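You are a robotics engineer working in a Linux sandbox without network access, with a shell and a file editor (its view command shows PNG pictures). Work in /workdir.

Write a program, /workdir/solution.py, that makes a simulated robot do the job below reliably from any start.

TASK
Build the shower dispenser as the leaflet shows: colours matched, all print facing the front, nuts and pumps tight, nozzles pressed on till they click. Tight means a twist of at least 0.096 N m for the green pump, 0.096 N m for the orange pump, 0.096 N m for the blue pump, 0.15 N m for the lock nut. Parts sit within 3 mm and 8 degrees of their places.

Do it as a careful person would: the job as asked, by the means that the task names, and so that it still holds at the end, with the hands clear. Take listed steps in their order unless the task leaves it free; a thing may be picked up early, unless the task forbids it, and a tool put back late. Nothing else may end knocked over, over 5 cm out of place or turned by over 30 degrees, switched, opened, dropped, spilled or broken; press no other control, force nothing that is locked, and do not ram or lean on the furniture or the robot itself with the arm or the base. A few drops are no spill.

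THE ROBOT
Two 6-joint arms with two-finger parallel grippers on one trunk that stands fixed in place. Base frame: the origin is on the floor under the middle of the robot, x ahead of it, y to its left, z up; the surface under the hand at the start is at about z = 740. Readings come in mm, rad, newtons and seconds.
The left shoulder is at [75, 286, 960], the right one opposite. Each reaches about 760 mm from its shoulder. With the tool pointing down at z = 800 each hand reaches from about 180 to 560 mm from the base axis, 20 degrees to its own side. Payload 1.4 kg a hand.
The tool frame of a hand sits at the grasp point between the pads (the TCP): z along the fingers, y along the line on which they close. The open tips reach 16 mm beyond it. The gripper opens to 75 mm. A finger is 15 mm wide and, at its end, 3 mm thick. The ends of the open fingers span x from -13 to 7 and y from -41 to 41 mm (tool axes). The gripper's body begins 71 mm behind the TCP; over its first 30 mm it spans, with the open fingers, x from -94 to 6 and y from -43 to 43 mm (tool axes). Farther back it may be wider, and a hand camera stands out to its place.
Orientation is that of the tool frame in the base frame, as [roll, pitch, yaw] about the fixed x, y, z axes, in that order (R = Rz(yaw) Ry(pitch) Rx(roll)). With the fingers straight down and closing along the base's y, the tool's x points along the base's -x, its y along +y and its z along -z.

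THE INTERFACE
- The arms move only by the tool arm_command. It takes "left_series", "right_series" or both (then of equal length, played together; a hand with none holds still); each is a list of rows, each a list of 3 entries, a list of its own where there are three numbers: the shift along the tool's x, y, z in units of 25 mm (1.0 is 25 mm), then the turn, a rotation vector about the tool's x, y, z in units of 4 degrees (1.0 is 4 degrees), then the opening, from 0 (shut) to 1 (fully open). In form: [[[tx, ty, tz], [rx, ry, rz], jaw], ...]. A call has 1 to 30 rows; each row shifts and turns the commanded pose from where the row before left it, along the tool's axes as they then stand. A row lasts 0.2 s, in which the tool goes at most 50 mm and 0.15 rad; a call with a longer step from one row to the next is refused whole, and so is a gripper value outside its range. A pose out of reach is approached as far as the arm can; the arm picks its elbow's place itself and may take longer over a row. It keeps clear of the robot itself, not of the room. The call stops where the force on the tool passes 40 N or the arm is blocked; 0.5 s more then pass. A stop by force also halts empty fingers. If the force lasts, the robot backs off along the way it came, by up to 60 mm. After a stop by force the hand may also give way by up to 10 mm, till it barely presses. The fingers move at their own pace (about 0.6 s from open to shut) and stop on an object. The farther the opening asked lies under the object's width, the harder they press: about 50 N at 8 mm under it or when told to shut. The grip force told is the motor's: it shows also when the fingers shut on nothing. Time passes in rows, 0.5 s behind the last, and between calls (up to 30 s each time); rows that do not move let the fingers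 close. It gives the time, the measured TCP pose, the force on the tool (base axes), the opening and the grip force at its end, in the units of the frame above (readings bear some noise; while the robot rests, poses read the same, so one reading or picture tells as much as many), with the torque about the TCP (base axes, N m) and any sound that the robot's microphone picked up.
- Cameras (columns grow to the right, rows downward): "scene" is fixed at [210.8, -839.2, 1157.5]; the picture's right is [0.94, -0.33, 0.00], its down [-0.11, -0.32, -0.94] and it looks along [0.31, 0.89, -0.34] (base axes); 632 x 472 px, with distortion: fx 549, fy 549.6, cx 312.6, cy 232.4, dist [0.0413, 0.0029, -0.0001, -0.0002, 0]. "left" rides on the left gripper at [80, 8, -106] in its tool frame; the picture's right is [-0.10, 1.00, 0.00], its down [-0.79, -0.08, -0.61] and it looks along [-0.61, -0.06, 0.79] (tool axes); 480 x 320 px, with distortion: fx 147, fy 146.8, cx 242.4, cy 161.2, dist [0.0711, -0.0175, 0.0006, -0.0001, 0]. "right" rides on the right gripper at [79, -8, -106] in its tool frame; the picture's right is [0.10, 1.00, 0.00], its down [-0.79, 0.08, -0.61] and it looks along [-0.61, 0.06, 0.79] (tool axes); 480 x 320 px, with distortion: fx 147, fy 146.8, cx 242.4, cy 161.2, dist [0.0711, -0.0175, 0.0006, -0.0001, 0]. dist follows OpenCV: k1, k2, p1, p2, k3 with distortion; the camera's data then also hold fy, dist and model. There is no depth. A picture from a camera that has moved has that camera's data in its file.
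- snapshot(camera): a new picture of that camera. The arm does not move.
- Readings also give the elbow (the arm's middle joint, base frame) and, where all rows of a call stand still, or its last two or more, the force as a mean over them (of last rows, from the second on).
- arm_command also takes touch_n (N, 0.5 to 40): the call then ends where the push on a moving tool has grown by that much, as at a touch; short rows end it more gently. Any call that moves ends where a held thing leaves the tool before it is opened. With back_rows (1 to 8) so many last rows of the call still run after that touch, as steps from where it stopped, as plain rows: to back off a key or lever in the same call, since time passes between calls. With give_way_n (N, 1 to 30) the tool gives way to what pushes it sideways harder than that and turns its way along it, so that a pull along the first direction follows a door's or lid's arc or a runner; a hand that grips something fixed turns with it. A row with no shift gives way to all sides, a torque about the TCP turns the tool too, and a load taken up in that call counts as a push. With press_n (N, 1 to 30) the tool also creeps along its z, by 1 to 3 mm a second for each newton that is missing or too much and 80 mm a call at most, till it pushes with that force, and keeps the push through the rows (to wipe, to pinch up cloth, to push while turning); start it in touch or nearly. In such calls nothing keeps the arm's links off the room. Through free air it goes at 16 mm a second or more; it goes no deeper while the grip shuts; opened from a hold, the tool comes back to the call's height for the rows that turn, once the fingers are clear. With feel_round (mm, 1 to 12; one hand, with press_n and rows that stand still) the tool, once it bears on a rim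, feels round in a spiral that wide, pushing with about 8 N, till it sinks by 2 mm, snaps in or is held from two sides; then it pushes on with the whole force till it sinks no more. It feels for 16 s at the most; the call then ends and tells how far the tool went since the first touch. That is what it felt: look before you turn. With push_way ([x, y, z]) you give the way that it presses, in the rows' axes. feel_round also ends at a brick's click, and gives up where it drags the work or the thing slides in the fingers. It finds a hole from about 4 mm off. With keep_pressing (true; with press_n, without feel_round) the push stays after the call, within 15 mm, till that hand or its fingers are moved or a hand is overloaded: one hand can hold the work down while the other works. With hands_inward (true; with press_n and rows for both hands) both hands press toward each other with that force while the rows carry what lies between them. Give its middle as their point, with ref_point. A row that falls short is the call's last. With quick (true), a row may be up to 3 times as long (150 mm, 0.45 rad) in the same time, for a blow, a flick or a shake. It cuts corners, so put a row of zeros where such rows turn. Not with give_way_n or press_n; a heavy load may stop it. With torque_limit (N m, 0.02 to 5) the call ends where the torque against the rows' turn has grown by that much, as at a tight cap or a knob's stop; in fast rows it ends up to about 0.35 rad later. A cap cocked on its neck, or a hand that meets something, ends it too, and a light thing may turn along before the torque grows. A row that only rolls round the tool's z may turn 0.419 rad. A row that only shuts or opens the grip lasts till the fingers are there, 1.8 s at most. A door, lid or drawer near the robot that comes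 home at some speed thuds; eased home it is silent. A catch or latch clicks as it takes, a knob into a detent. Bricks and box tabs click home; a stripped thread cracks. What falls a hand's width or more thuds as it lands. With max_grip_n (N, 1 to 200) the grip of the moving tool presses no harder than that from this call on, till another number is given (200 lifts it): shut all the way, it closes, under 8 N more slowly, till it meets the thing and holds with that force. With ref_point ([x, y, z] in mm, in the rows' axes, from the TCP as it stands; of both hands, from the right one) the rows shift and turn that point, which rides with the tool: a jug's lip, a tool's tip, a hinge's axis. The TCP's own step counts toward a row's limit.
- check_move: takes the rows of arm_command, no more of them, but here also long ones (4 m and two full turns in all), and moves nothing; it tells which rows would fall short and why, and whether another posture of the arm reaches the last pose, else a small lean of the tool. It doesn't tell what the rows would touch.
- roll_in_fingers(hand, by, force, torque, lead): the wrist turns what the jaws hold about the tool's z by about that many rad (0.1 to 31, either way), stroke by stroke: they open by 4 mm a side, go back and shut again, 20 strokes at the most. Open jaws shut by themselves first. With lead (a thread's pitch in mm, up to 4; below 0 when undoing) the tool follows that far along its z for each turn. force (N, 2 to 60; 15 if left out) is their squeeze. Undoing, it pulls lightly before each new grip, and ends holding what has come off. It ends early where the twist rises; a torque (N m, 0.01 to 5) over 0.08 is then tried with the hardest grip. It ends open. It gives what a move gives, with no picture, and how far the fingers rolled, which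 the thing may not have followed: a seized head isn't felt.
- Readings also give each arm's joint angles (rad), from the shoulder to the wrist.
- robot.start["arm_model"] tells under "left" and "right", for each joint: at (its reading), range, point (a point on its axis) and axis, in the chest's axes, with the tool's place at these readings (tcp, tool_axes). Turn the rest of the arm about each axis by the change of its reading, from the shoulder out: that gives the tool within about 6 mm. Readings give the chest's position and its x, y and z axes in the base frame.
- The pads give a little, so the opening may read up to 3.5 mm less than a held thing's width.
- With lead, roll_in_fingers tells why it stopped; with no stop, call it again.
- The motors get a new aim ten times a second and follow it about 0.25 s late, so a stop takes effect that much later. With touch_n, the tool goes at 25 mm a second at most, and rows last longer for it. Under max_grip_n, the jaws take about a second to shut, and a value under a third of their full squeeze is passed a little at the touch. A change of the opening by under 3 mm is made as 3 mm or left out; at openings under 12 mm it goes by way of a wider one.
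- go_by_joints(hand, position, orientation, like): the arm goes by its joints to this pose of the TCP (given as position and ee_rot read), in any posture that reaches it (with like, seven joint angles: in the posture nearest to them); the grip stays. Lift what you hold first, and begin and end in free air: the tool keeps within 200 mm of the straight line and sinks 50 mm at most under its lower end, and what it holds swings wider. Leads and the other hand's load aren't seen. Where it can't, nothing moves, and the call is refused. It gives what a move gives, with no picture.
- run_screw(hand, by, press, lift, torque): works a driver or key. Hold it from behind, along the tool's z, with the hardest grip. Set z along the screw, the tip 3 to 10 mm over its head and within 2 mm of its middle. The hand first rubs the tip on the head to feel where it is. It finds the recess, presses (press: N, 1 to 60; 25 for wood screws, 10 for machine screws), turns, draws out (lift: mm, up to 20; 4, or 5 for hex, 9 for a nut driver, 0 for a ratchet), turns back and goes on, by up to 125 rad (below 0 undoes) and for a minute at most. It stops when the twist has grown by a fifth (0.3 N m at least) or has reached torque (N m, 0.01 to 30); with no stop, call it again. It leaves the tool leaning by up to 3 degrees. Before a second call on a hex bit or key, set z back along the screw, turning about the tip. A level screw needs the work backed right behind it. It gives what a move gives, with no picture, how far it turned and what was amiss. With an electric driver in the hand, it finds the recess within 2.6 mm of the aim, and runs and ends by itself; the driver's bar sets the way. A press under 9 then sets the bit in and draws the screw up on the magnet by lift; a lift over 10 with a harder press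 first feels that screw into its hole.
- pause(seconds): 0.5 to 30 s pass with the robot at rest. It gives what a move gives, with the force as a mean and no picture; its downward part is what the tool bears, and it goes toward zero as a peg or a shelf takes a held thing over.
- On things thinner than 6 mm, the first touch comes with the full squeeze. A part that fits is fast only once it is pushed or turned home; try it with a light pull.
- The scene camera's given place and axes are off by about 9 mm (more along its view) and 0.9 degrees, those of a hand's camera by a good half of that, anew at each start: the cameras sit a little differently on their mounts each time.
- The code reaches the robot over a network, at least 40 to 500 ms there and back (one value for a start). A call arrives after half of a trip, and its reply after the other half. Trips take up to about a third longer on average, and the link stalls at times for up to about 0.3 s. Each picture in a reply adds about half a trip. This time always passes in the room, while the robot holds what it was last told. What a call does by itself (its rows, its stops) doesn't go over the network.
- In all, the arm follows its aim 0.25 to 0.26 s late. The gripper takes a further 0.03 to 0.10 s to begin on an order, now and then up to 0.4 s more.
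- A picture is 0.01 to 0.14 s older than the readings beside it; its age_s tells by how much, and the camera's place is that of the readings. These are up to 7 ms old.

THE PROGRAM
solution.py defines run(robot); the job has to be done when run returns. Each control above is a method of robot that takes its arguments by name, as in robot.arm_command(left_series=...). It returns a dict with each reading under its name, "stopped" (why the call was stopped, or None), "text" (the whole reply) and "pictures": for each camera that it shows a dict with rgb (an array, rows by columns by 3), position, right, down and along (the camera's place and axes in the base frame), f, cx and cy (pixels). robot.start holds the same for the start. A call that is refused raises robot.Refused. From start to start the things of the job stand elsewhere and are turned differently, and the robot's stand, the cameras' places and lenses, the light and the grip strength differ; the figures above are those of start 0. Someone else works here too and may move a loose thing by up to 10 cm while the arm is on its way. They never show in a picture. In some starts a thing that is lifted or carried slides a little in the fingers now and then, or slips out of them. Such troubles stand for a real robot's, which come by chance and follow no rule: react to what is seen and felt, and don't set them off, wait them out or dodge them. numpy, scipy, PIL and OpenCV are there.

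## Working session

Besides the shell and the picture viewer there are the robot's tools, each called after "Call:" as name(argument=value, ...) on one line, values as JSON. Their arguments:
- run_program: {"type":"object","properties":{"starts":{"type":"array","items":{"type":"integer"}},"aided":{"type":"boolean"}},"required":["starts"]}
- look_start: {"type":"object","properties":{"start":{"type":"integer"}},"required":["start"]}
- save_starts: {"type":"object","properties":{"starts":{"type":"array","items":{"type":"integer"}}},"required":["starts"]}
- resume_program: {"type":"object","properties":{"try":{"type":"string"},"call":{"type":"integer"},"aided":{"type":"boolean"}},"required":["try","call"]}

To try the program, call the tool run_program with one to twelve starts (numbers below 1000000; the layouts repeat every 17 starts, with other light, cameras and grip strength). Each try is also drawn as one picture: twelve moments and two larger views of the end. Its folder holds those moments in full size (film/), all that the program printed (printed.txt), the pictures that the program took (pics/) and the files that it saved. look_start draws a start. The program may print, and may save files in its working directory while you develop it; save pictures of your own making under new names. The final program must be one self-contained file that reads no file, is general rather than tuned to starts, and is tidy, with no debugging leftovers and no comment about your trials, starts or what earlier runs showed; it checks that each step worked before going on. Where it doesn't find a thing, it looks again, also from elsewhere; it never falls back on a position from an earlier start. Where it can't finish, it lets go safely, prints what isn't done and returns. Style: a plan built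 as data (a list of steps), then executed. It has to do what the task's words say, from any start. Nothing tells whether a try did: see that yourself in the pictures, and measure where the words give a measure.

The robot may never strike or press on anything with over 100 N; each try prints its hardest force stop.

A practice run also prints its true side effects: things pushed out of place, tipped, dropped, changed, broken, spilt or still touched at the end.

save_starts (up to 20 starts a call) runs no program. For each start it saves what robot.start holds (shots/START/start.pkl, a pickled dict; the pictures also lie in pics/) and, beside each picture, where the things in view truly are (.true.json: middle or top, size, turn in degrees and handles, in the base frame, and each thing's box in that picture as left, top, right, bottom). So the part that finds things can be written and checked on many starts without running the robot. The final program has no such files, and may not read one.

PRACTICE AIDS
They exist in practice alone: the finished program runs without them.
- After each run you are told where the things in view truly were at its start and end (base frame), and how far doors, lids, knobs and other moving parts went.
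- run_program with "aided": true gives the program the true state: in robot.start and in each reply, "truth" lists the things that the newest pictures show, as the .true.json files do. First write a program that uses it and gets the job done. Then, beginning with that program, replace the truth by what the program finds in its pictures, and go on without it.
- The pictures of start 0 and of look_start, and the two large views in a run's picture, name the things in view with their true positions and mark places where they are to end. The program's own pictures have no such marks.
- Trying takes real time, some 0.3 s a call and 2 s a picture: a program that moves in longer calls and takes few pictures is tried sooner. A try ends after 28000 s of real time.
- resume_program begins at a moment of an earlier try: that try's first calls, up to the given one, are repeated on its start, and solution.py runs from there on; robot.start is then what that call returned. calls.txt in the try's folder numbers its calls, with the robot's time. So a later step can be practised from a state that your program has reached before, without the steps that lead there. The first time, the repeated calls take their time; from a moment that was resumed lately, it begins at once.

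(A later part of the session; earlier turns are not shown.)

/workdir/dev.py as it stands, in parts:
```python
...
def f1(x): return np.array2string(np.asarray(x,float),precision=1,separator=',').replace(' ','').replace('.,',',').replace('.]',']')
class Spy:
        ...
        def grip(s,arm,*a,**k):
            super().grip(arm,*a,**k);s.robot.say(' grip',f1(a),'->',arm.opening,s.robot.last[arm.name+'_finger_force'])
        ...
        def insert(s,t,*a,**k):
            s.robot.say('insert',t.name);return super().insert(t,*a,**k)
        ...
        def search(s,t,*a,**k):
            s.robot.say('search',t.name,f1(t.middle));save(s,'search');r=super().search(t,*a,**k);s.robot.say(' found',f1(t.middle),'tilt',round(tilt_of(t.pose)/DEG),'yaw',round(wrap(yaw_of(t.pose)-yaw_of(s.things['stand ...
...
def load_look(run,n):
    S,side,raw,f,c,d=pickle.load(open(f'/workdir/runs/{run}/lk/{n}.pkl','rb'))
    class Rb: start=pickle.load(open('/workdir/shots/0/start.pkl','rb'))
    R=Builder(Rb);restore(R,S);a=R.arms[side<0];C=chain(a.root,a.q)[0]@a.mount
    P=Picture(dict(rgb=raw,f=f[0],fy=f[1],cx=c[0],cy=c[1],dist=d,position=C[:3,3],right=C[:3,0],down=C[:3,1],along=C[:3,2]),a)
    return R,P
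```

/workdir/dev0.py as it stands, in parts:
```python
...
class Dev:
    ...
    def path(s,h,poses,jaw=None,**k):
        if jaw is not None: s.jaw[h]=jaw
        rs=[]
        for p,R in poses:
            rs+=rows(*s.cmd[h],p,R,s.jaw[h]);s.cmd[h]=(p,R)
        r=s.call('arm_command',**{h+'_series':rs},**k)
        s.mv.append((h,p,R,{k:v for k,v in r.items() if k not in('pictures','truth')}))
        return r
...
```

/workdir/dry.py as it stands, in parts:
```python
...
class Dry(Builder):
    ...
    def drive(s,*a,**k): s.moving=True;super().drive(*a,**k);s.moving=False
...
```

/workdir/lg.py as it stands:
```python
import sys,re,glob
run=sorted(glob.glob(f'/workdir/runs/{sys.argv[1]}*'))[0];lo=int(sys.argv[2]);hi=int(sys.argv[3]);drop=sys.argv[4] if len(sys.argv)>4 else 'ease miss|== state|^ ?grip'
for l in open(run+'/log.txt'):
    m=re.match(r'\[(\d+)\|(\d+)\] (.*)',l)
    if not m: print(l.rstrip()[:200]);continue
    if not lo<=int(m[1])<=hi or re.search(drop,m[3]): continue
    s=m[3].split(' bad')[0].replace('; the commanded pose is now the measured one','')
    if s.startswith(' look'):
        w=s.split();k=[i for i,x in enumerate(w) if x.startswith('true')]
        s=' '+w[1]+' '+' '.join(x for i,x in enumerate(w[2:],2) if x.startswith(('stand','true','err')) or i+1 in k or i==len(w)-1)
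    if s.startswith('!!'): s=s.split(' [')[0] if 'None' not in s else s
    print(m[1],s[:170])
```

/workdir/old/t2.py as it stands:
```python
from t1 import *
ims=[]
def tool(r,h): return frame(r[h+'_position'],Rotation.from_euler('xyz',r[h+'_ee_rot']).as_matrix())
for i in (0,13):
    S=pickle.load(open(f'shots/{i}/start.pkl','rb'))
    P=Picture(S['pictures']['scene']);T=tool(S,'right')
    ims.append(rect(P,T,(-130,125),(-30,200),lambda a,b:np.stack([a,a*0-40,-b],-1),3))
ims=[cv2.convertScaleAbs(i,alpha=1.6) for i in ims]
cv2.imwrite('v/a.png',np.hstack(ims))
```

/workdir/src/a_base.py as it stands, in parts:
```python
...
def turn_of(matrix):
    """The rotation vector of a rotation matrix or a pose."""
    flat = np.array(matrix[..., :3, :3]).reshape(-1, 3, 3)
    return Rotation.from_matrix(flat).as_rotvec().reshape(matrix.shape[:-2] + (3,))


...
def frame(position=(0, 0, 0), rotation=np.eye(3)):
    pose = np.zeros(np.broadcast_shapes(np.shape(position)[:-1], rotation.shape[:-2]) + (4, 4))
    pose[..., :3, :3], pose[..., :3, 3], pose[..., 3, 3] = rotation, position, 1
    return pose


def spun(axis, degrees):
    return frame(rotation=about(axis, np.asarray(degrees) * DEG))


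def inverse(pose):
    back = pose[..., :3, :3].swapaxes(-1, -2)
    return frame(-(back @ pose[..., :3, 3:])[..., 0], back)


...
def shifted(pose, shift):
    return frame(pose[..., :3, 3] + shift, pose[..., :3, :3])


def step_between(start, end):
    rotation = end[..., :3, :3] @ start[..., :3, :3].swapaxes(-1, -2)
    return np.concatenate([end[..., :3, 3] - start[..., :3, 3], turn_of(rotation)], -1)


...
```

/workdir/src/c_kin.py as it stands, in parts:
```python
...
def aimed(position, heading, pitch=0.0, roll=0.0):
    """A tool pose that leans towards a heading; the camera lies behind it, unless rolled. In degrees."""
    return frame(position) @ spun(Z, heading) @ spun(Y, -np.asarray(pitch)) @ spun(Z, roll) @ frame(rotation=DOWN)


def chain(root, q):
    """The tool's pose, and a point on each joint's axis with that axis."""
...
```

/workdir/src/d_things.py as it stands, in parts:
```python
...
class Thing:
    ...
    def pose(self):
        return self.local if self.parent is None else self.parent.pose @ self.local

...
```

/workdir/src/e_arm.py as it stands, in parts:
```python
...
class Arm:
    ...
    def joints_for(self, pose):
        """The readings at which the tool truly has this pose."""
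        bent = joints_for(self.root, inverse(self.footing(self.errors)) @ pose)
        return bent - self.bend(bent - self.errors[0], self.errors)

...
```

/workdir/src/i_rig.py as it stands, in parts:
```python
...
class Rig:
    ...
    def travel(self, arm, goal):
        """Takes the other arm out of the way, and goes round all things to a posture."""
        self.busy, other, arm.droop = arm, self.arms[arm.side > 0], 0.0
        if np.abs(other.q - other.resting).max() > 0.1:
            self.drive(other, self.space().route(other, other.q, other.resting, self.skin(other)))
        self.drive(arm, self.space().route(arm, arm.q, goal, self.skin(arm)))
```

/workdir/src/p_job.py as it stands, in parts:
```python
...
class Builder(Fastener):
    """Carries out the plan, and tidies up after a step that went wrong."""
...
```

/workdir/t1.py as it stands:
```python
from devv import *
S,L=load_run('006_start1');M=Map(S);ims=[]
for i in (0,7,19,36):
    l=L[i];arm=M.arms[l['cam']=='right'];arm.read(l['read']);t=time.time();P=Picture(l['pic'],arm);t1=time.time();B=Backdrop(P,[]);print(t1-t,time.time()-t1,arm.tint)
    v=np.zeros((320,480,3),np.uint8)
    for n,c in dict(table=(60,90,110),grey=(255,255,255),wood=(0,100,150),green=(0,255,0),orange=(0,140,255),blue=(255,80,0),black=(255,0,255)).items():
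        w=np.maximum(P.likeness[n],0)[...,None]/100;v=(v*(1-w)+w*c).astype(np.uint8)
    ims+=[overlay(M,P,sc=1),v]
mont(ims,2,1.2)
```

```bash
cd /workdir; for r in runs/025*; do echo "== $r"; awk '/STEP/{p=($0 ~ /plate/)} p && /grope|scrub|TROUBLE|slot_in|take /' $r/log.txt | sed -e 's/\[.attempt.*//' | cut -c1-110 | head -24; done | head -150
```

```text
== runs/025_start1020
[150|301] take green nameplate left [398.5,156.7,743.9] head 0 pitch 50 w 49.2
[158|312] slot_in green nameplate
[163|324]  grope 17 at [-58.4,-35.2,11.7] miss [-0.2,-4.2,-0.8] [-0.3,0.1,-0.5]
[164|328]  grope 8 at [-60.9,-36.4,10.5] miss [4.1,-1.1,0.5] [-0.2,-1,-0.8]
[171|338] take orange nameplate left [399.3,306.7,743.7] head 0 pitch 45 w 49.2
[179|351] slot_in orange nameplate
[184|362]  grope 17 at [0.2,-36.2,8.1] miss [-3.5,-5.2,-4.3] [-1.1,0.7,-0.4]
[185|366]  grope 8 at [0.2,-37.4,8.5] miss [3.2,-1.2,-1.5] [-0.7,-1.3,-0.3]
[190|372] take blue nameplate left [399,231.4,743.9] head 0 pitch 45 w 49.2
[198|385] slot_in blue nameplate
[205|400]  grope 17 at [64.8,-34.7,11.8] miss [-1,-3.7,-0.6] [-0.5,0.3,-0.2]
[206|404]  grope 8 at [62.1,-36.2,9.7] miss [3.1,-1.5,-0.3] [-0.5,-1,-0.1]
== runs/025_start1022
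== runs/025_start1023
[196|430] take green nameplate left [398.4,104.5,744] head -1 pitch 50 w 49.2
[206|448] slot_in green nameplate
[213|464]  grope 17 at [-53.9,-32.1,16.9] miss [4.3,-1.1,4.5] [-0,-0.2,-0.6]
[219|477]  grope 17 at [-55.1,-35.2,12] miss [3.2,-2.7,-0.4] [0.1,-0.7,-0.1]
[220|480]  grope 8 at [-62.8,-35.8,10.8] miss [2.2,-0.6,0.8] [-0.2,-0.9,-0]
[222|486]  scrub (1.5, 3) miss [0.1,0.3,2] [-0.5,0,-0]
[228|494] take orange nameplate left [398.6,254.3,744] head 0 pitch 45 w 49.2
[237|508] slot_in orange nameplate
[242|520]  grope 17 at [4.2,-32.3,17.1] miss [0.4,-1.3,4.7] [-0.6,0.5,-0.4]
[248|532]  grope 17 at [6.6,-33.1,12.3] miss [2.8,-0.6,-0.1] [-0.4,-0.1,-0.6]
[249|536]  grope 8 at [1.1,-33.6,13.6] miss [4.1,-0.5,3.6] [-0.1,-0.6,0]
[251|542]  scrub (1.5, 3) miss [3.8,-4.4,9.9] [-0.7,-1.1,-0.2]
[252|545]  scrub (3, 6) miss [4.8,-3.9,8.8] [-0.7,-1,0.1]
[253|549]  scrub (3, 10) miss [2.5,-3.2,7] [-0.5,-1,-0.4]
[254|550] TROUBLE orange nameplate the orange nameplate did not go all the way down 
[262|564] take orange nameplate left [452.3,252.4,740.1] head 0 pitch 45 w 49.2
[271|579] slot_in orange nameplate
[278|594]  grope 17 at [1.8,-34.6,11.5] miss [-2,-3.6,-1] [-0.7,0.5,-0.4]
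[279|598]  grope 8 at [-0.6,-36,5.5] miss [2.4,-1.4,-4.5] [-0.5,-0.7,-0.5]
[284|604] take blue nameplate left [397.8,179,743.8] head -1 pitch 45 w 49.2
[293|621] slot_in blue nameplate
[300|637]  grope 17 at [64,-33.8,11] miss [-1.8,-2.8,-1.4] [-0.6,0.4,-0.5]
[301|640]  grope 8 at [60.6,-34.1,4.5] miss [1.6,-0.3,-5.5] [-0.6,-0.7,-0.1]
[303|646]  scrub (1.5, 3) miss [-1.3,-1.2,1.2] [-0.3,0.3,0.1]
== runs/025_start1025
[167|432] take green nameplate left [399.3,153,743.8] head 0 pitch 50 w 49.2
[175|446] slot_in green nameplate
[178|457]  grope 17 at [-53.4,-31,18.7] miss [4.9,0,6.3] [0.5,-0.6,-0.6]
[186|476]  grope 17 at [-55.4,-32.6,17.7] miss [2.9,-0.1,5.3] [0.5,-0.2,-0.1]
[194|494]  grope 17 at [-58.3,-32.2,12.6] miss [-0.1,-2.7,0.1] [-0.1,0.1,-0.2]
[195|498]  grope 8 at [-61.2,-31.3,15.3] miss [3.8,0.9,5.3] [0.5,-0.9,-0.3]
[197|504]  scrub (1.5, 3) miss [5,-1.2,2.3] [-0.6,-0.8,0.5]
[213|537] TROUBLE green nameplate the green nameplate is not in its place 
[215|543] take green nameplate left [435.8,13.5,744.1] head -2 pitch 55 w 49.2
[224|562] slot_in green nameplate
[231|580]  grope 17 at [-58.2,-32.6,11.9] miss [0,-1.6,-0.5] [-0.4,0.1,-0.3]
[232|584]  grope 8 at [-60.8,-33.1,14.4] miss [4.2,-0.5,4.4] [0.2,-1.3,-0.4]
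[234|590]  scrub (1.5, 3) miss [5.6,-6.5,11.7] [-1.1,-1.6,-0.3]
[235|594]  scrub (3, 6) miss [5.2,-6.4,11] [-0.9,-1.8,-0.3]
[236|598]  scrub (3, 10) miss [4.5,-5.5,9.6] [-0.4,-1.5,-0.7]
[237|600] TROUBLE green nameplate the green nameplate did not go all the way down 
[239|602] slot_in green nameplate
[244|617]  grope 17 at [-56.9,-33.9,12.1] miss [1.4,-2.9,-0.3] [-0.1,-0.3,-0]
[245|621]  grope 8 at [-62,-34.4,12.9] miss [3,-0.5,2.9] [0.4,-1.1,-0.1]
[250|628] take orange nameplate left [400.8,304.2,743.9] head 0 pitch 45 w 49.2
[258|645] slot_in orange nameplate
[265|664]  grope 17 at [3.5,-33.9,12.8] miss [-0.2,-2.9,0.4] [-0.6,0.1,-0.2]
[266|668]  grope 8 at [0.5,-35.7,7.5] miss [3.5,-1.8,-2.5] [-0.2,-1.2,-0.1]
[268|674]  scrub (1.5, 3) miss [0.6,0.2,2.8] [-0.3,-0.2,0.3]
== runs/025_start1026
[191|367] take green nameplate left [398.3,154.5,743.9] head 0 pitch 50 w 49.2
[199|381] slot_in green nameplate
[202|390]  grope 17 at [-59.1,-34.3,11.6] miss [-0.9,-3.3,-0.8] [-0.7,0.3,-0.1]
[203|393]  grope 8 at [-61.6,-35.9,7.7] miss [3.4,-1.7,-2.3] [-0.6,-0.9,-0.5]
[210|402] take orange nameplate left [397.9,305.3,744] head 0 pitch 45 w 49.2
[218|415] slot_in orange nameplate
[225|430]  grope 17 at [3.2,-35.1,11.8] miss [-0.6,-4.1,-0.7] [-0.9,0.5,-0.3]
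[226|433]  grope 8 at [-0,-36.1,7.2] miss [3,-1.1,-2.8] [-0.4,-0.5,-0.3]
[231|439] take blue nameplate left [398,229.2,744] head 0 pitch 45 w 49.2
[240|454] slot_in blue nameplate
[247|470]  grope 17 at [61.5,-34.5,7.7] miss [-4.2,-3.5,-4.7] [-0.9,0.7,-0.1]
[248|474]  grope 8 at [61.9,-36.2,8] miss [2.9,-1.6,-2] [-0.5,-0.9,-0.5]
== runs/025_start1028
[413|1046] take green nameplate left [447.3,252.9,743.8] head 0 pitch 50 w 49.2
[422|1062] slot_in green nameplate
[429|1081]  grope 17 at [-58.8,-34.4,11.6] miss [-0.6,-3.4,-0.9] [-0.6,-0.1,-0.2]
[430|1084]  grope 8 at [-61,-34.6,13.7] miss [4,-0.2,3.7] [0.4,-1.8,-0.2]
[432|1091]  scrub (1.5, 3) miss [0.6,-0.4,10.6] [-0.4,-1.2,0.5]
[433|1095]  scrub (3, 6) miss [0.2,-0.6,9.9] [-0.6,-1.2,0.6]
[434|1098]  scrub (3, 10) miss [-0.2,-0.3,8.6] [-0.8,-1,0.5]
[435|1100] TROUBLE green nameplate the green nameplate did not go all the way down 
[437|1102] slot_in green nameplate
[442|1117]  grope 17 at [-58.2,-34.2,11.4] miss [0.1,-3.2,-1] [-0.6,-0.1,-0.1]
[443|1120]  grope 8 at [-61.1,-34.3,13.9] miss [3.9,-0.1,3.9] [0.2,-1.1,-0.2]
[445|1127]  scrub (1.5, 3) miss [6.2,-2.4,10.8] [-0.5,-2.2,0.3]
[446|1130]  scrub (3, 6) miss [6.1,-2.6,10.1] [-0.7,-2,0.4]
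[447|1134]  scrub (3, 10) miss [4,0.5,-0.6] [-0.5,-0.4,0.3]
[463|1165] TROUBLE green nameplate the green nameplate is not in its place 
[465|1170] take green nameplate left [451.9,135.8,744.5] head 1 pitch 53 w 49.2
[475|1190] slot_in green nameplate
[482|1208]  grope 17 at [-59.1,-35.4,12] miss [-0.9,-4.4,-0.5] [-0.7,0.1,-0]
[483|1211]  grope 8 at [-60.5,-35.1,13.8] miss [4.5,0.4,3.8] [0.4,-1.6,0.2]
[485|1218]  scrub (1.5, 3) miss [1.4,-0.9,10.4] [-0.8,-1.8,1]
[486|1222]  scrub (3, 6) miss [1.4,-1,9.9] [-0.7,-1.6,0.9]
[487|1225]  scrub (3, 10) miss [1.6,-0.6,7.9] [-1,-1.6,1]
[488|1227] TROUBLE green nameplate the green nameplate did not go all the way down 
[503|1257] take orange nameplate left [446.2,403.2,743.8] head 1 pitch 50 w 49.2
== runs/025_start1029
[165|319] take green nameplate left [345.9,256,744.1] head 0 pitch 50 w 49.2
[175|336] slot_in green nameplate
[182|351]  grope 17 at [-59.3,-29.6,17.2] miss [-1,1.4,4.8] [0.8,-0.1,-0.2]
[190|365]  grope 17 at [-61.7,-35.9,7.8] miss [-3.4,-3.4,-4.7] [-0.8,0.3,0]
[191|368]  grope 8 at [-62.5,-35.8,10.1] miss [2.5,0.1,0.1] [-0.2,-1.2,-0.3]
[196|374] take orange nameplate left [344.9,406.5,744] head 1 pitch 45 w 49.2
[211|396] take orange nameplate left [364,510.4,740.1] head 30 pitch 45 w 49.2
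[225|414] take orange nameplate left [362.7,507.7,740.1] head 30 pitch 45 w 49.2
[239|431] take orange nameplate left [363.7,510,740] head 30 pitch 50 w 49.2
[249|446] slot_in orange nameplate
[256|460]  grope 17 at [5.3,-34.4,11.8] miss [1.6,-3.4,-0.6] [-0.4,0.2,-0]
[257|463]  grope 8 at [1.8,-34.6,13.9] miss [4.8,-0.2,3.9] [0.2,-1.2,-0.1]
[259|469]  scrub (1.5, 3) miss [0.3,-1.2,10.7] [-0.3,-1.6,0.4]
[260|472]  scrub (3, 6) miss [0.1,-1.1,10] [-0.1,-1.5,0.4]
[261|475]  scrub (3, 10) miss [-0.6,-0.9,8.8] [-0.5,-1.4,0.5]
[262|477] TROUBLE orange nameplate the orange nameplate did not go all the way down 
[264|479] slot_in orange nameplate
[271|493]  grope 17 at [2.6,-34,11.2] miss [-1.1,-3,-1.2] [-0.4,-0.1,-0.2]
[272|496]  grope 8 at [1,-34.5,13.8] miss [4,-0.5,3.8] [0.7,-1.2,-0.5]
[274|502]  scrub (1.5, 3) miss [0.4,-0.7,10.5] [-0.6,-1.6,0.5]
[275|505]  scrub (3, 6) miss [0.6,-0.9,9.5] [-0.6,-1.7,0.3]
[276|508]  scrub (3, 10) miss [0.8,-1,8.7] [-0.6,-1.7,0.7]
[277|510] TROUBLE orange nameplate the orange nameplate did not go all the way down 
[279|512] slot_in orange nameplate
== runs/025_start1031
[187|460] take green nameplate left [295.5,102.2,743.9] head 1 pitch 10 w 49.2
[202|490] take green nameplate left [374.3,177.2,740] head -1 pitch 50 w 49.2
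[210|506] slot_in green nameplate
[215|520]  grope 17 at [-58,-34.5,11.7] miss [0.2,-3.5,-0.8] [-0.8,0.2,-0.3]
[216|524]  grope 8 at [-60.6,-34.6,13.7] miss [4.4,-0.1,3.7] [0,-0.9,-0.2]
[218|530]  scrub (1.5, 3) miss [-0.1,-1.8,10.3] [0.2,-0.6,-0]
[219|534]  scrub (3, 6) miss [-0.3,-2.2,9.6] [0.1,-0.8,-0.1]
[220|538]  scrub (3, 10) miss [-0.9,-1.9,8.4] [-0.2,-0.8,0.1]
[221|539] TROUBLE green nameplate the green nameplate did not go all the way down 
[223|542] slot_in green nameplate
[230|560]  grope 17 at [-58.1,-34.6,11.9] miss [0.1,-3.6,-0.5] [-0.7,0.5,-0.3]
[231|563]  grope 8 at [-62.2,-34.5,13.7] miss [2.8,0,3.7] [-0.2,-1,-0.1]
[233|569]  scrub (1.5, 3) miss [0.1,-0.7,10.4] [-0.2,-1.1,0.4]
[234|573]  scrub (3, 6) miss [-0.5,-1.1,9.5] [-0.2,-1.1,0.5]
[235|577]  scrub (3, 10) miss [-0.8,-0.7,8.2] [-0.3,-0.8,0.4]
[236|579] TROUBLE green nameplate the green nameplate did not go all the way down 
[238|581] slot_in green nameplate
[245|599]  grope 17 at [-53.2,-30.1,17.6] miss [5.1,0.9,5.2] [0.6,-0.8,-0.7]
[253|617]  grope 17 at [-61,-37,8.4] miss [-2.8,-4.5,-4] [-0.9,0.6,-0.1]
[254|621]  grope 8 at [-62.1,-37.3,6.8] miss [2.9,-0.2,-3.2] [-0.7,-0.8,-0]
[263|637] take orange nameplate left [296.3,254.6,743.8] head 5 pitch 10 w 49.2
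[277|662] take orange nameplate left [373.1,177.1,740] head -31 pitch 45 w 49.2
```

```bash
cd /workdir; python3 lg.py 025_start1031 326 400 '== state' | cut -c1-150 | head -70
```

```text
326  grope 17 at [60.2,-35.8,8.5] miss [1.9,-4.8,-3.9] [-1,-0.5,-0.1]
327  grope 8 at [62.2,-36.3,11.2] miss [-2.8,-0.5,1.2] [-0.3,1,0.2]
328  ease miss [1.4,0.7,3] [0.4,-0.2,0] lag [1.3,10.2,2.4,-8.2,-3.7,-0.1]
330  grip [57.8] -> 57.8 0.0
332  r stand:.86 bnam:.97 true[62.2,-32.8,20]y0t0 err[-0.1,-0.4,-1]
332 STEP bar
332 take bar right [222.5,-102.3,750] head 90 pitch 10 w 40
334  r bar:.90 true[21.8,-193.4,13]y2t0 err[-0.2,0.1,-0.4]
336  ease miss [-4,-3,31] [-0.6,0.4,0.6] lag [-4.9,108.6,30.4,-152.7,0.4,-5.6]
337  ease miss [-10.4,-8.9,50] [-1.6,1.6,1] lag [-6.7,172.1,50.9,-263.1,-5.6,-10.2]
337 TROUBLE bar the fingers did not get round the bar ['attempt', 'set_in', 'bring', 'fetch', 'take', 'take', 'close_on']
337 STEP bar
338 search bar [223,-102.9,753.1]
340  r 
342  r 
344  r 
346  r 
348  r 
350  r 
350  found [223.1,-104.2,753.7] tilt 1 yaw -178 [0] true[21.8,-193.4,13]y2t0 err[1.2,0.2,0.3]
350 take bar right [223.1,-104.2,750.7] head 90 pitch 11 w 40
352  r bar:.68 true[21.8,-193.4,13]y2t0 err[1.7,0.7,0.4]
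355  ease miss [36,45.3,100.1] [-9.1,1.9,28.4] lag [-89.1,-33.5,540.9,-693.3,67.9,-412.5]
356  ease miss [50.9,118.1,192] [-15.3,1.5,53.5] lag [-231.5,-243.1,1192.4,-1227,156.3,-702.2]
356 TROUBLE bar the fingers did not get round the bar ['attempt', 'set_in', 'bring', 'fetch', 'take', 'take', 'close_on']
356 STEP bar
356 search bar [223.5,-104.7,753.8]
358  r 
360  r 
362  r 
364  r 
366  r 
368  r 
368  found [223.6,-103,753.8] tilt 2 yaw -179 [0] true[21.8,-193.4,13]y2t0 err[-0.2,0.9,0.5]
368 take bar right [223.5,-103,750.8] head 89 pitch 30 w 40
370  r bar:.70 true[21.8,-193.4,13]y2t0 err[-0.8,0.7,0.7]
371 TROUBLE bar arm_command was refused: row 10 steps farther than a row can; nothing moved ['attempt', 'set_in', 'bring', 'fetch', 'take', 'take', 'c
371 STEP bar
371 take bar right [223.3,-102.4,751] head 90 pitch 11 w 40
375  r bar:.91 true[21.8,-193.4,13]y2t0 err[-0.6,0,0.5]
376  ease miss [-3.6,-4.6,13.7] [-0.3,0.3,-0.1] lag [0.3,53.3,-3,-57.8,-1.1,1]
377  ease miss [-3.6,-4.8,13.7] [-0.3,0.3,-0.1] lag [0.7,53.8,-3.7,-57.7,-1.2,0.6]
377 TROUBLE bar the fingers did not get round the bar ['attempt', 'set_in', 'bring', 'fetch', 'take', 'take', 'close_on']
377 STEP bar
378 search bar [222.9,-102.7,753.8]
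380  r 
382  r 
384  r 
386  r 
388  r 
390  r 
390  found [222.9,-103,752.9] tilt 0 yaw 2 [0] true[21.8,-193.4,13]y2t0 err[-0.7,-0.1,-0.2]
390 take bar left [222.9,-103,749.9] head -90 pitch 30 w 40
393  l bar:.89 true[21.8,-193.4,13]y2t0 err[-1.2,-0.1,0.1]
395  ease miss [-0.1,0.8,-1.4] [0,0,-0.1] lag [-0.8,-2.1,-3.8,5.1,0.9,2.1]
396  grip [0] -> 38.9 57.8
398  l bar:.87 true[19.8,-194.4,55]y2t1 err[-1.8,-0.6,0.1]
400  l bar:.91 true[1.7,-50,156]y0t0 err[-1.5,-0.2,0.4]
400 insert bar
```

```bash
cd /workdir; cat src/h_space.py; python3 lg.py 025_start1033 240 400 '== state|look' | grep -v ' r $\| l $' | cut -c1-130 | head -50
```

```text
# ---------------------------------------------------------------- free space

PLATFORM_EDGE, PLATFORM_TOP = 168.0, 865.0


@functools.lru_cache(40)
def hand_skin(side, opening, corners=False):
    """Points on the hand, closer together towards the fingertips; or its corners alone."""
    solids = hand_solids(side, opening)
    if corners:
        return np.vstack([solid.corners for solid in solids])
    return np.vstack([solid.skin(5 if solid.centre[2] > -20 else 9) for solid in solids]).astype(np.float32)


@functools.cache
def kind_skin(kind):
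    return np.vstack([solid.skin(7) for solid in kind.solids]).astype(np.float32)


class Space:
    """A height map of the things on the table, widened by several margins."""
    CELL, CORNER, CELLS = 2.0, np.array([60.0, -760.0]), np.array([450, 760])
    MARGINS = np.array([1, 3, 6, 10, 16, 50])

    def __init__(self, things):
        height = np.zeros(self.CELLS, np.float32)
        height[:int((PLATFORM_EDGE - self.CORNER[0]) / self.CELL)] = PLATFORM_TOP
        for thing in things:
            for solid in thing.kind.solids:
                self.stamp(height, solid, thing.pose)
        self.maps = []
        for margin in self.MARGINS:
            disc = cv2.getStructuringElement(cv2.MORPH_ELLIPSE, [2 * int(margin / self.CELL) + 1] * 2)
            self.maps.append(cv2.dilate(height, disc) + np.float32(margin))
        self.maps = np.array(self.maps).reshape(len(self.MARGINS), -1)

    def stamp(self, height, solid, pose):
        corners = (apply(pose, solid.corners)[:, :2] - self.CORNER) / self.CELL
        low, high = np.clip([corners.min(0) - 1, corners.max(0) + 2], 0, self.CELLS).astype(int)
        cells = grid(np.arange(low[0], high[0]), np.arange(low[1], high[1]))
        planes = solid.planes @ inverse(pose)
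        outside = ((cells + 0.5) * self.CELL + self.CORNER) @ planes[:, :2].T + planes[:, 3] - 0.8
        level = -outside / np.where(np.abs(planes[:, 2]) < 1e-6, 1e-6, planes[:, 2])
        top = np.where(planes[:, 2] > -1e-6, level, np.inf).min(1)
        there = top > np.where(planes[:, 2] > -1e-6, TABLE, level).max(1)
        np.maximum.at(height, tuple(cells[there].T), top[there] - 0.8)

    def cells(self, points):
        cells = np.clip((points[..., :2] - self.CORNER) / self.CELL, 0, self.CELLS - 1).astype(np.int32)
        return cells[..., 0] * self.CELLS[1] + cells[..., 1]

    def room(self, poses, points):
        """For each pose, the widest margin that these points keep; 0 where they touch."""
        room = np.zeros(len(poses))
        for rows in np.array_split(np.arange(len(poses)), 1 + len(poses) // 200):
            placed = apply(poses[rows].astype(np.float32), points)
            cells, z = self.cells(placed), placed[..., 2]
            clear = z.min(1, initial=np.inf) > TABLE + 0.8
            for margin, height in zip(self.MARGINS[:-1], self.maps):
                clear[clear] = (z[clear] > height[cells[clear]]).all(1)
                room[rows[clear]] = margin
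        return room

    def arm_room(self, arm, q, points):
        """The same for postures of an arm, with its wrist and forearm."""
        joints = chain(arm.root, q)[1]
        links = np.stack([joints[:, 4], joints[:, 3], joints[:, 2:4].mean(1)], 1)
        clear = (links[..., 2] > np.maximum(self.maps[-1][self.cells(links)], TABLE + 50)).all(1)
        return self.room(arm.tool_at(q), points) * clear

    def route(self, arm, start, goal, points):
        """Postures to pass from one posture to another with these points of the hand and its load."""
        @functools.cache
        def room_between(a, b):
            a, b = np.array(a), np.array(b)
            q = np.linspace(a, b, 2 + int(np.abs(b - a) @ [500, 450, 350, 250, 200, 150] / 14))
            return self.arm_room(arm, q[1:], points).min()

        def ways_out(q):
            pose = arm.tool_at(q)
            inward = unit((arm.root - pose[:3, 3]) * [1, 1, 0])
            sideways = np.array([0 * X, 50 * inward, 120 * inward, -60 * inward, -90 * X])
            found = arm.joints_for(shifted(pose, np.vstack([sideways + rise * Z for rise in (0, 35, 70, 110, 160, 220)])))
            return [q, *found[1:][leeway(found[1:]) > 0.04]]

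        ends = np.maximum(self.arm_room(arm, np.array([start, goal]), points), 0)
        hubs = [[], *[[np.r_[yaw, HOME[1:5], roll]] for yaw, roll in ((start[0], start[5]), (goal[0], goal[5]))]]
        routes = [np.array([start, a, *hub, b, goal]) for a in ways_out(start) for b in ways_out(goal) for hub in hubs]
        routes.sort(key=lambda route: norm(np.diff(route, axis=0) * [4, 4, 3, 2, 2, 1]).sum())
        for margin in (16, 10, 6, 3):
            for route in routes:
                needs = [min(margin, ends[0]), *[margin] * (len(route) - 3), min(margin, ends[1])]
                if all(norm(b - a) < 1e-9 or room_between(tuple(a), tuple(b)) >= need
                       for a, b, need in zip(route, route[1:], needs)):
                    return [b for a, b in zip(route, route[1:]) if norm(b - a) > 1e-9]
        raise Trouble(f"no free way for the {arm.name} arm")
240 STEP bar
240 take bar right [223.3,-98.6,749.9] head 90 pitch 20 w 40
244  ease miss [3.8,8.5,50.1] [0.2,-0.6,-0.7] lag [-11.5,168.2,105.4,-257.5,12.5,21.6]
245  ease miss [1.9,8.7,50.5] [-0.3,-0.4,-0.3] lag [-19.3,165.3,112.3,-271.4,14.3,21.6]
245 TROUBLE bar the fingers did not get round the bar ['attempt', 'set_in', 'bring', 'fetch', 'take', 'take', 'close_on']
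245 STEP bar
246 search bar [223.4,-98.9,753]
258  found [223.8,-99.1,753.5] tilt 0 yaw -1 [0] true[60.8,-242.1,13]y-1t0 err[2.5,0.4,0.7]
258 take bar left [223.8,-99.2,750.5] head -90 pitch 30 w 40
262  ease miss [0.4,-3,43.1] [-1.1,-0.3,-0.1] lag [-1.2,108.1,31,-118.4,4.1,-0]
263  ease miss [-0.8,-2.4,44.6] [-1.3,-0.3,-0] lag [1,116.4,24,-116.1,2.9,-2.6]
263 TROUBLE bar the fingers did not get round the bar ['attempt', 'set_in', 'bring', 'fetch', 'take', 'take', 'close_on']
263 STEP bar
264 search bar [223.9,-98.6,753.4]
285  found [223.6,-98.2,753.1] tilt 0 yaw -1 [0] true[60.8,-242.1,13]y-1t0 err[1.5,0.7,0.2]
285 take bar right [223.6,-98.2,750.1] head 90 pitch 10 w 40
288  ease miss [6.3,5.5,40.9] [0.8,-0.6,-0.5] lag [10.5,134.3,81.6,-197.5,-0.5,-0.9]
289  ease miss [4.9,4,41.3] [0.4,-0.2,-0.6] lag [10.7,134.7,83.6,-209.2,-1.4,0.3]
289 TROUBLE bar the fingers did not get round the bar ['attempt', 'set_in', 'bring', 'fetch', 'take', 'take', 'close_on']
289 STEP bar
290 search bar [223.4,-98.8,752.9]
302  found [223.3,-99.2,753.5] tilt 1 yaw -1 [0] true[60.8,-242.1,13]y-1t0 err[2.4,0.4,0.9]
302 take bar right [223.4,-99.2,750.5] head 90 pitch 20 w 40
305  ease miss [0.2,-1.5,52.4] [-0.6,0.6,0] lag [9.5,171.6,94.9,-281.6,-5.3,-9.4]
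306  ease miss [-4.6,-6.5,60.4] [-1.4,1.7,0.5] lag [11.5,199.1,108.8,-347.4,-16.6,-16.6]
306 TROUBLE bar the fingers did not get round the bar ['attempt', 'set_in', 'bring', 'fetch', 'take', 'take', 'close_on']
306 STEP bar
307 search bar [223.3,-99,753.5]
319  found [223.5,-99.1,753.3] tilt 2 yaw 179 [0] true[60.8,-242.1,13]y-1t0 err[2.2,0.4,0.9]
319 take bar left [223.6,-99.1,750.3] head -91 pitch 30 w 40
323  ease miss [0.3,-3.5,51] [-0.6,-0.4,0.2] lag [2.8,132.2,57.1,-175.3,-5.4,-5.1]
324  ease miss [-0.8,-0.6,49.8] [-0.2,-0.2,0.3] lag [2.2,134.9,50.1,-178.9,-5,-6.1]
324 TROUBLE bar the fingers did not get round the bar ['attempt', 'set_in', 'bring', 'fetch', 'take', 'take', 'close_on']
324 STEP bar
325 search bar [223.1,-98.6,753.2]
354  found [223.6,-98.9,753.4] tilt 0 yaw -1 [0] true[60.8,-242.1,13]y-1t0 err[2.1,0.6,1]
354 take bar right [223.6,-98.9,750.4] head 90 pitch 40 w 40
358  ease miss [3.3,10.6,51.6] [0.8,-0.4,0.5] lag [-20.4,269.6,103.7,-350.2,0.2,16.6]
359  ease miss [-4.1,6.9,56.2] [-0.1,1,1.1] lag [-25.8,306.2,114.8,-428,-5.2,12.6]
359 TROUBLE bar the fingers did not get round the bar ['attempt', 'set_in', 'bring', 'fetch', 'take', 'take', 'close_on']
359 END cpu 117.750534445 pics 119
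```

View /workdir/shots/11/pics/000_scene.png

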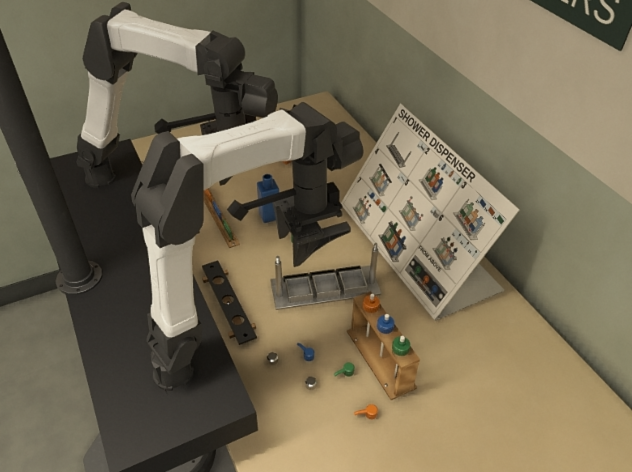

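```bash
cd /workdir; cat > x26.py <<'E'
from dev import *
def rows_to(arm,poses,jaw):
    P=np.array([chain(arm.root,arm.aim)[0],*poses]);S=inverse(P[:-1])@P[1:]
    return [[(s[:3,3]/25).tolist(),(turn_of(s)/4/DEG).tolist(),jaw] for s in S]
def run26(robot):
    R=Builder(robot);f=open('log.txt','w',buffering=1)
    for arm in R.arms: R.drive(arm,[arm.resting])
    for arm in R.arms[::-1]:
        hd=-90*arm.side
        R.travel(arm,joints_for(arm.root,aimed((260,-100,900),hd,15)))
        for jaw in (56,):
          R.grip(arm,jaw)
          for pitch in (10,30):
            for lean in (0,8,16):
              out=[]
              for x in (200,210,215,220,225,230,235,240,250):
                T=frame((x,-100,747))@spun(Y,lean)@aimed((0,0,0),hd,pitch)@frame(-PAD)
                r=robot.check_move(**{arm.name+'_series':rows_to(arm,[shifted(T,110*Z),shifted(T,45*Z),T],jaw/75)})
                print(arm.name,jaw,pitch,lean,x,r['text'].replace('\n',' | ')[:400],{k:v for k,v in r.items() if k not in('text',)} if x==200 and lean==0 else '',file=f)
        R.travel(arm,arm.resting)
E
cat > solution.py <<'E'
import sys; sys.path.insert(0,'/workdir')
from x26 import *
def run(robot): run26(robot)
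E
```

```text
(no output)
```

Call:
run_program(starts=[11], aided=true)

```text
start 11: the program ran to its end; ended at 79 s after 118 calls; force stops 0; side effects: none; picture: runs/026_start11/film.png
truly, at the start (base frame, mm): dispenser stand middle [439.0, -151.0, 806.0], turned 165.0 degrees; green flask middle [458.0, 4.0, 805.0], turned 28.0 degrees; green nameplate middle [300.0, 105.0, 758.0], turned -90.0 degrees; orange flask middle [559.0, 324.0, 805.0], turned -73.0 degrees; orange nameplate middle [300.0, 255.0, 758.0], turned -90.0 degrees; blue flask middle [419.0, 123.0, 805.0], turned 85.0 degrees; blue nameplate middle [300.0, 180.0, 758.0], turned -90.0 degrees; lock bar middle [225.0, -100.0, 753.0], turned -90.0 degrees; green pump middle [455.0, -425.0, 817.0], turned -90.0 degrees; green nozzle middle [370.0, -369.0, 749.0], turned -88.0 degrees; orange pump middle [455.0, -315.0, 817.0], turned -90.0 degrees; orange nozzle middle [365.0, -465.0, 749.0], turned -106.0 degrees; blue pump middle [455.0, -370.0, 817.0], turned -90.0 degrees; blue nozzle middle [322.0, -291.0, 749.0], turned -162.0 degrees; lock nut middle [255.0, -278.0, 748.0], turned -64.0 degrees; lock nut middle [300.0, -363.0, 748.0], turned -110.0 degrees
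truly, at the end (base frame, mm): dispenser stand middle [439.0, -151.0, 806.0], turned 165.0 degrees; green flask middle [458.0, 4.0, 805.0], turned 28.0 degrees; green nameplate middle [300.0, 105.0, 758.0], turned -90.0 degrees; orange flask middle [559.0, 324.0, 805.0], turned -73.0 degrees; orange nameplate middle [300.0, 255.0, 758.0], turned -90.0 degrees; blue flask middle [419.0, 123.0, 805.0], turned 85.0 degrees; blue nameplate middle [300.0, 180.0, 758.0], turned -90.0 degrees; lock bar middle [225.0, -100.0, 753.0], turned -90.0 degrees; green pump middle [455.0, -425.0, 817.0], turned -90.0 degrees; green nozzle middle [370.0, -369.0, 749.0], turned -88.0 degrees; orange pump middle [455.0, -315.0, 817.0], turned -90.0 degrees; orange nozzle middle [365.0, -465.0, 749.0], turned -106.0 degrees; blue pump middle [455.0, -370.0, 817.0], turned -90.0 degrees; blue nozzle middle [322.0, -291.0, 749.0], turned -162.0 degrees; lock nut middle [255.0, -278.0, 748.0], turned -64.0 degrees; lock nut middle [300.0, -363.0, 748.0], turned -110.0 degrees
```

```bash
cd /workdir; head -3 runs/026_start11/log.txt | cut -c1-900; cut -c1-130 runs/026_start11/log.txt | sed -n '4,28p'
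```

```text
right 56 10 0 200 right hand would fall short: row 2, 3 (row 2: the arm would meet the robot's body; short by 46.0 mm and 0.0 rad; no clear posture reaches the last pose from here; it does with the tool turned by [0.0, 0.524, 0.087] rad about the base axes) {'stopped': None, 'right hand would fall short': "row 2, 3 (row 2: the arm would meet the robot's body; short by 46.0 mm and 0.0 rad; no clear posture reaches the last pose from here; it does with the tool turned by [0.0, 0.524, 0.087] rad about the base axes)", 'truth': [{'name': 'dispenser stand', 'centre': [439.0, -151.0, 806.0], 'size': [240.0, 88.0, 132.0], 'yaw': 165.0, 'tilt': 0, 'foot_top_z': [740.0, 871.0]}, {'name': 'green flask', 'centre': [458.0, 4.0, 805.0], 'size': [46.0, 46.0, 130.0], 'yaw': 28.0, 'tilt': 0, 'foot_top_z': [740.0, 870.0]}, {'name': 'green nameplate', 'centre': [300.0, 105.0, 758.0], 'size': [50.0, 4.0, 2
right 56 10 0 210 right hand would fall short: row 2, 3 (row 2: the arm would meet the robot's body; short by 22.0 mm and 0.0 rad; no clear posture reaches the last pose from here; it does with the tool turned by [-0.192, 0.175, 0.035] rad about the base axes) 
right 56 10 0 215 right hand would fall short: row 2, 3 (row 2: the arm would meet the robot's body; short by 11.0 mm and 0.0 rad; no clear posture reaches the last pose from here; it does with the tool turned by [-0.192, 0.175, 0.035] rad about the base axes) 
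right 56 10 0 220 every row is in reach 
right 56 10 0 225 every row is in reach 
right 56 10 0 230 every row is in reach 
right 56 10 0 235 every row is in reach 
right 56 10 0 240 every row is in reach 
right 56 10 0 250 every row is in reach 
right 56 10 8 200 right hand would fall short: row 2, 3 (row 2: the arm would meet the robot's body; short by 28.0 mm and 0.0 rad;
right 56 10 8 210 every row is in reach 
right 56 10 8 215 every row is in reach 
right 56 10 8 220 every row is in reach 
right 56 10 8 225 every row is in reach 
right 56 10 8 230 every row is in reach 
right 56 10 8 235 every row is in reach 
right 56 10 8 240 every row is in reach 
right 56 10 8 250 every row is in reach 
right 56 10 16 200 every row is in reach 
right 56 10 16 210 every row is in reach 
right 56 10 16 215 every row is in reach 
right 56 10 16 220 every row is in reach 
right 56 10 16 225 every row is in reach 
right 56 10 16 230 every row is in reach 
right 56 10 16 235 every row is in reach 
right 56 10 16 240 every row is in reach 
right 56 10 16 250 every row is in reach 
right 56 30 0 200 right hand would fall short: row 2, 3 (row 2: the arm would meet the robot's body; short by 52.0 mm and 0.0 rad;
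```

```bash
cd /workdir; python3 - <<'E'
import re
d={}
for l in open('runs/026_start11/log.txt'):
    w=l.split();k=tuple(w[:4]);m=re.search(r"row (\d).*?\(row \d: (.*?); short by ([\d.]+)",l)
    d.setdefault(k,[]).append(w[4]+':'+('ok' if 'every row' in l else f'{m[1]}/{m[3]}'+('' if 'body' in m[2] else m[2]) if m else l[20:80]))
for k,v in d.items(): print(*k,*v)
E
cat > q.py <<'E'
from dev import *
import sys
for run,n in (('025_start1031',334),('025_start1031',393),('025_start1033',242),('025_start1033',260)):
    try: R,P=load_look(run,n)
    except Exception as e: print(run,n,e);continue
    a=P.arm;print(run,n,a.name,'true',f1(a.pose[:3,3]),'read',f1(chain(a.root,a.q)[0][:3,3]),f1(step_between(a.pose,chain(a.root,a.q)[0])[3:]/DEG),f1(a.q/DEG))
E
python3 q.py
```

```text
right 56 10 0 200:2/46.0 210:2/22.0 215:2/11.0 220:ok 225:ok 230:ok 235:ok 240:ok 250:ok
right 56 10 8 200:2/28.0 210:ok 215:ok 220:ok 225:ok 230:ok 235:ok 240:ok 250:ok
right 56 10 16 200:ok 210:ok 215:ok 220:ok 225:ok 230:ok 235:ok 240:ok 250:ok
right 56 30 0 200:2/52.0 210:2/30.0 215:2/19.0 220:ok 225:ok 230:ok 235:ok 240:ok 250:ok
right 56 30 8 200:2/38.0 210:3/36.0 215:ok 220:ok 225:ok 230:ok 235:ok 240:ok 250:ok
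right 56 30 16 200:2/10.0 210:ok 215:ok 220:ok 225:ok 230:ok 235:ok 240:ok 250:ok
left 56 10 0 200:2/45.0 210:2/22.0 215:2/9.0 220:ok 225:ok 230:ok 235:ok 240:ok 250:ok
left 56 10 8 200:2/27.0 210:ok 215:ok 220:ok 225:ok 230:ok 235:ok 240:ok 250:ok
left 56 10 16 200:ok 210:ok 215:ok 220:ok 225:ok 230:ok 235:ok 240:ok 250:ok
left 56 30 0 200:2/51.0 210:2/28.0 215:2/19.0 220:ok 225:ok 230:ok 235:ok 240:ok 250:ok
left 56 30 8 200:2/37.0 210:3/13.0 215:ok 220:ok 225:ok 230:ok 235:ok 240:ok 250:ok
left 56 30 16 200:2/10.0 210:ok 215:ok 220:ok 225:ok 230:ok 235:ok 240:ok 250:ok
025_start1031 334 right true [220.2,-106.7,810.7] read [222.9,-101.1,811.9] [1.4,1.4,4.3] [51.8,10.1,44,-61.4,8.4,41.8]
025_start1031 393 left true [224.1,-100.7,815.7] read [222.3,-99,819.7] [-1.5,2.7,0.9] [-64.2,28.2,20.2,-77,-14.7,-20.2]
025_start1033 242 right true [223.8,-99.5,809.8] read [213.9,-80.3,822.2] [5.5,-1.6,-1.7] [51.8,0.5,53.7,-75.6,13.4,33.6]
025_start1033 260 [Errno 2] No such file or directory: '/workdir/runs/025_start1033/lk/260.pkl'
```

```bash
cd /workdir; cat t2.py; cat lk.py; python3 lg.py 025_start1022 0 60 | grep -v ' r $\| l $' | head; ls runs/025_start1022/lk | sort -n | grep pkl | head -30 | tr '\n' ' '
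```

```text
# replays the survey of logged runs with the present code
from dev import *
class Done(Exception): pass
def replay(run):
    st=int(run.split('start')[1]);ns=sorted(int(os.path.basename(f)[:-4]) for f in glob.glob(f'runs/{run}/lk/*.pkl'))
    end=min(int(os.path.basename(f)[:-4]) for f in glob.glob(f'runs/{run}/st/*.pkl'));ns=[n for n in ns if n<=end]
    class Rp(Builder):
        def travel(s,*a): pass
        def drive(s,*a): pass
        def look(s,arm,*w):
            if not ns: raise Done
            S,side,raw,f,c,d=pickle.load(open(f'runs/{run}/lk/{ns.pop(0)}.pkl','rb'));A=S['arms'][side<0];a=s.arms[side<0]
            for k in('q','opening','mount','tint','root','swing'): setattr(a,k,A[k])
            C=chain(a.root,a.q)[0]@a.mount
            s.picture=Picture(dict(rgb=raw,f=f[0],fy=f[1],cx=c[0],cy=c[1],dist=d,position=C[:3,3],right=C[:3,0],down=C[:3,1],along=C[:3,2]),a);s.fits=s.map.take_in(s.picture)
    R=Rp(type('Rb',(),dict(start=pickle.load(open(f'shots/{st%17}/start.pkl','rb')))));t0=time.time()
    try: R.survey()
    except Done: print('WANTS MORE')
    T=all_truth(st);print(run,f'{time.time()-t0:.0f}s',end='');errors(R.map,T)
    for n,t in R.things.items():
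        if t.kind.sign and t.known: print(short(t),'' if t.kind.round else round(wrap(yaw_of(t.pose)-yaw_of(T[n]))/DEG),f't{tilt_of(t.pose)/DEG:.0f}'*int(tilt_of(t.pose)>.05),f1(t.votes),end=' ')
    print('leaflet',round(yaw_of(R.things['leaflet'].pose)/DEG));return R
if __name__=='__main__':
    for run in sys.argv[1:]: replay(run)
from dev import *
run=sys.argv[1];run=sorted(glob.glob(f'runs/{run}*'))[0][5:];ns=eval(sys.argv[2]);sc=float(sys.argv[3]) if len(sys.argv)>3 else 1;crop=eval(sys.argv[4]) if len(sys.argv)>4 else (80,0,400,240)
ims=[]
for n in ns:
    R,P=load_look(run,n);ims.append(overlay(R.map,P,sc=2,crop=crop,hand=False))
mont(ims,max(1,int(1400/(ims[0].shape[1]*sc))),sc,labels=ns)
55 unknown ['stand', 'bar', 'rack', 'cradle', 'leaflet']
55 STEP stand
55 search stand [400,0,805.6]
6.pkl 8.pkl 10.pkl 12.pkl 14.pkl 16.pkl 18.pkl 21.pkl 23.pkl 25.pkl 27.pkl 29.pkl 31.pkl 33.pkl 36.pkl 38.pkl 40.pkl 42.pkl 44.pkl 47.pkl 49.pkl 51.pkl 53.pkl 55.pkl 57.pkl 59.pkl 61.pkl 64.pkl 66.pkl 68.pkl 
```

```bash
cd /workdir; python3 lk.py 025_start1022 "[10,14,21,25,29,33]" 0.5 "(0,0,480,320)"
```

```text
(no output)
```

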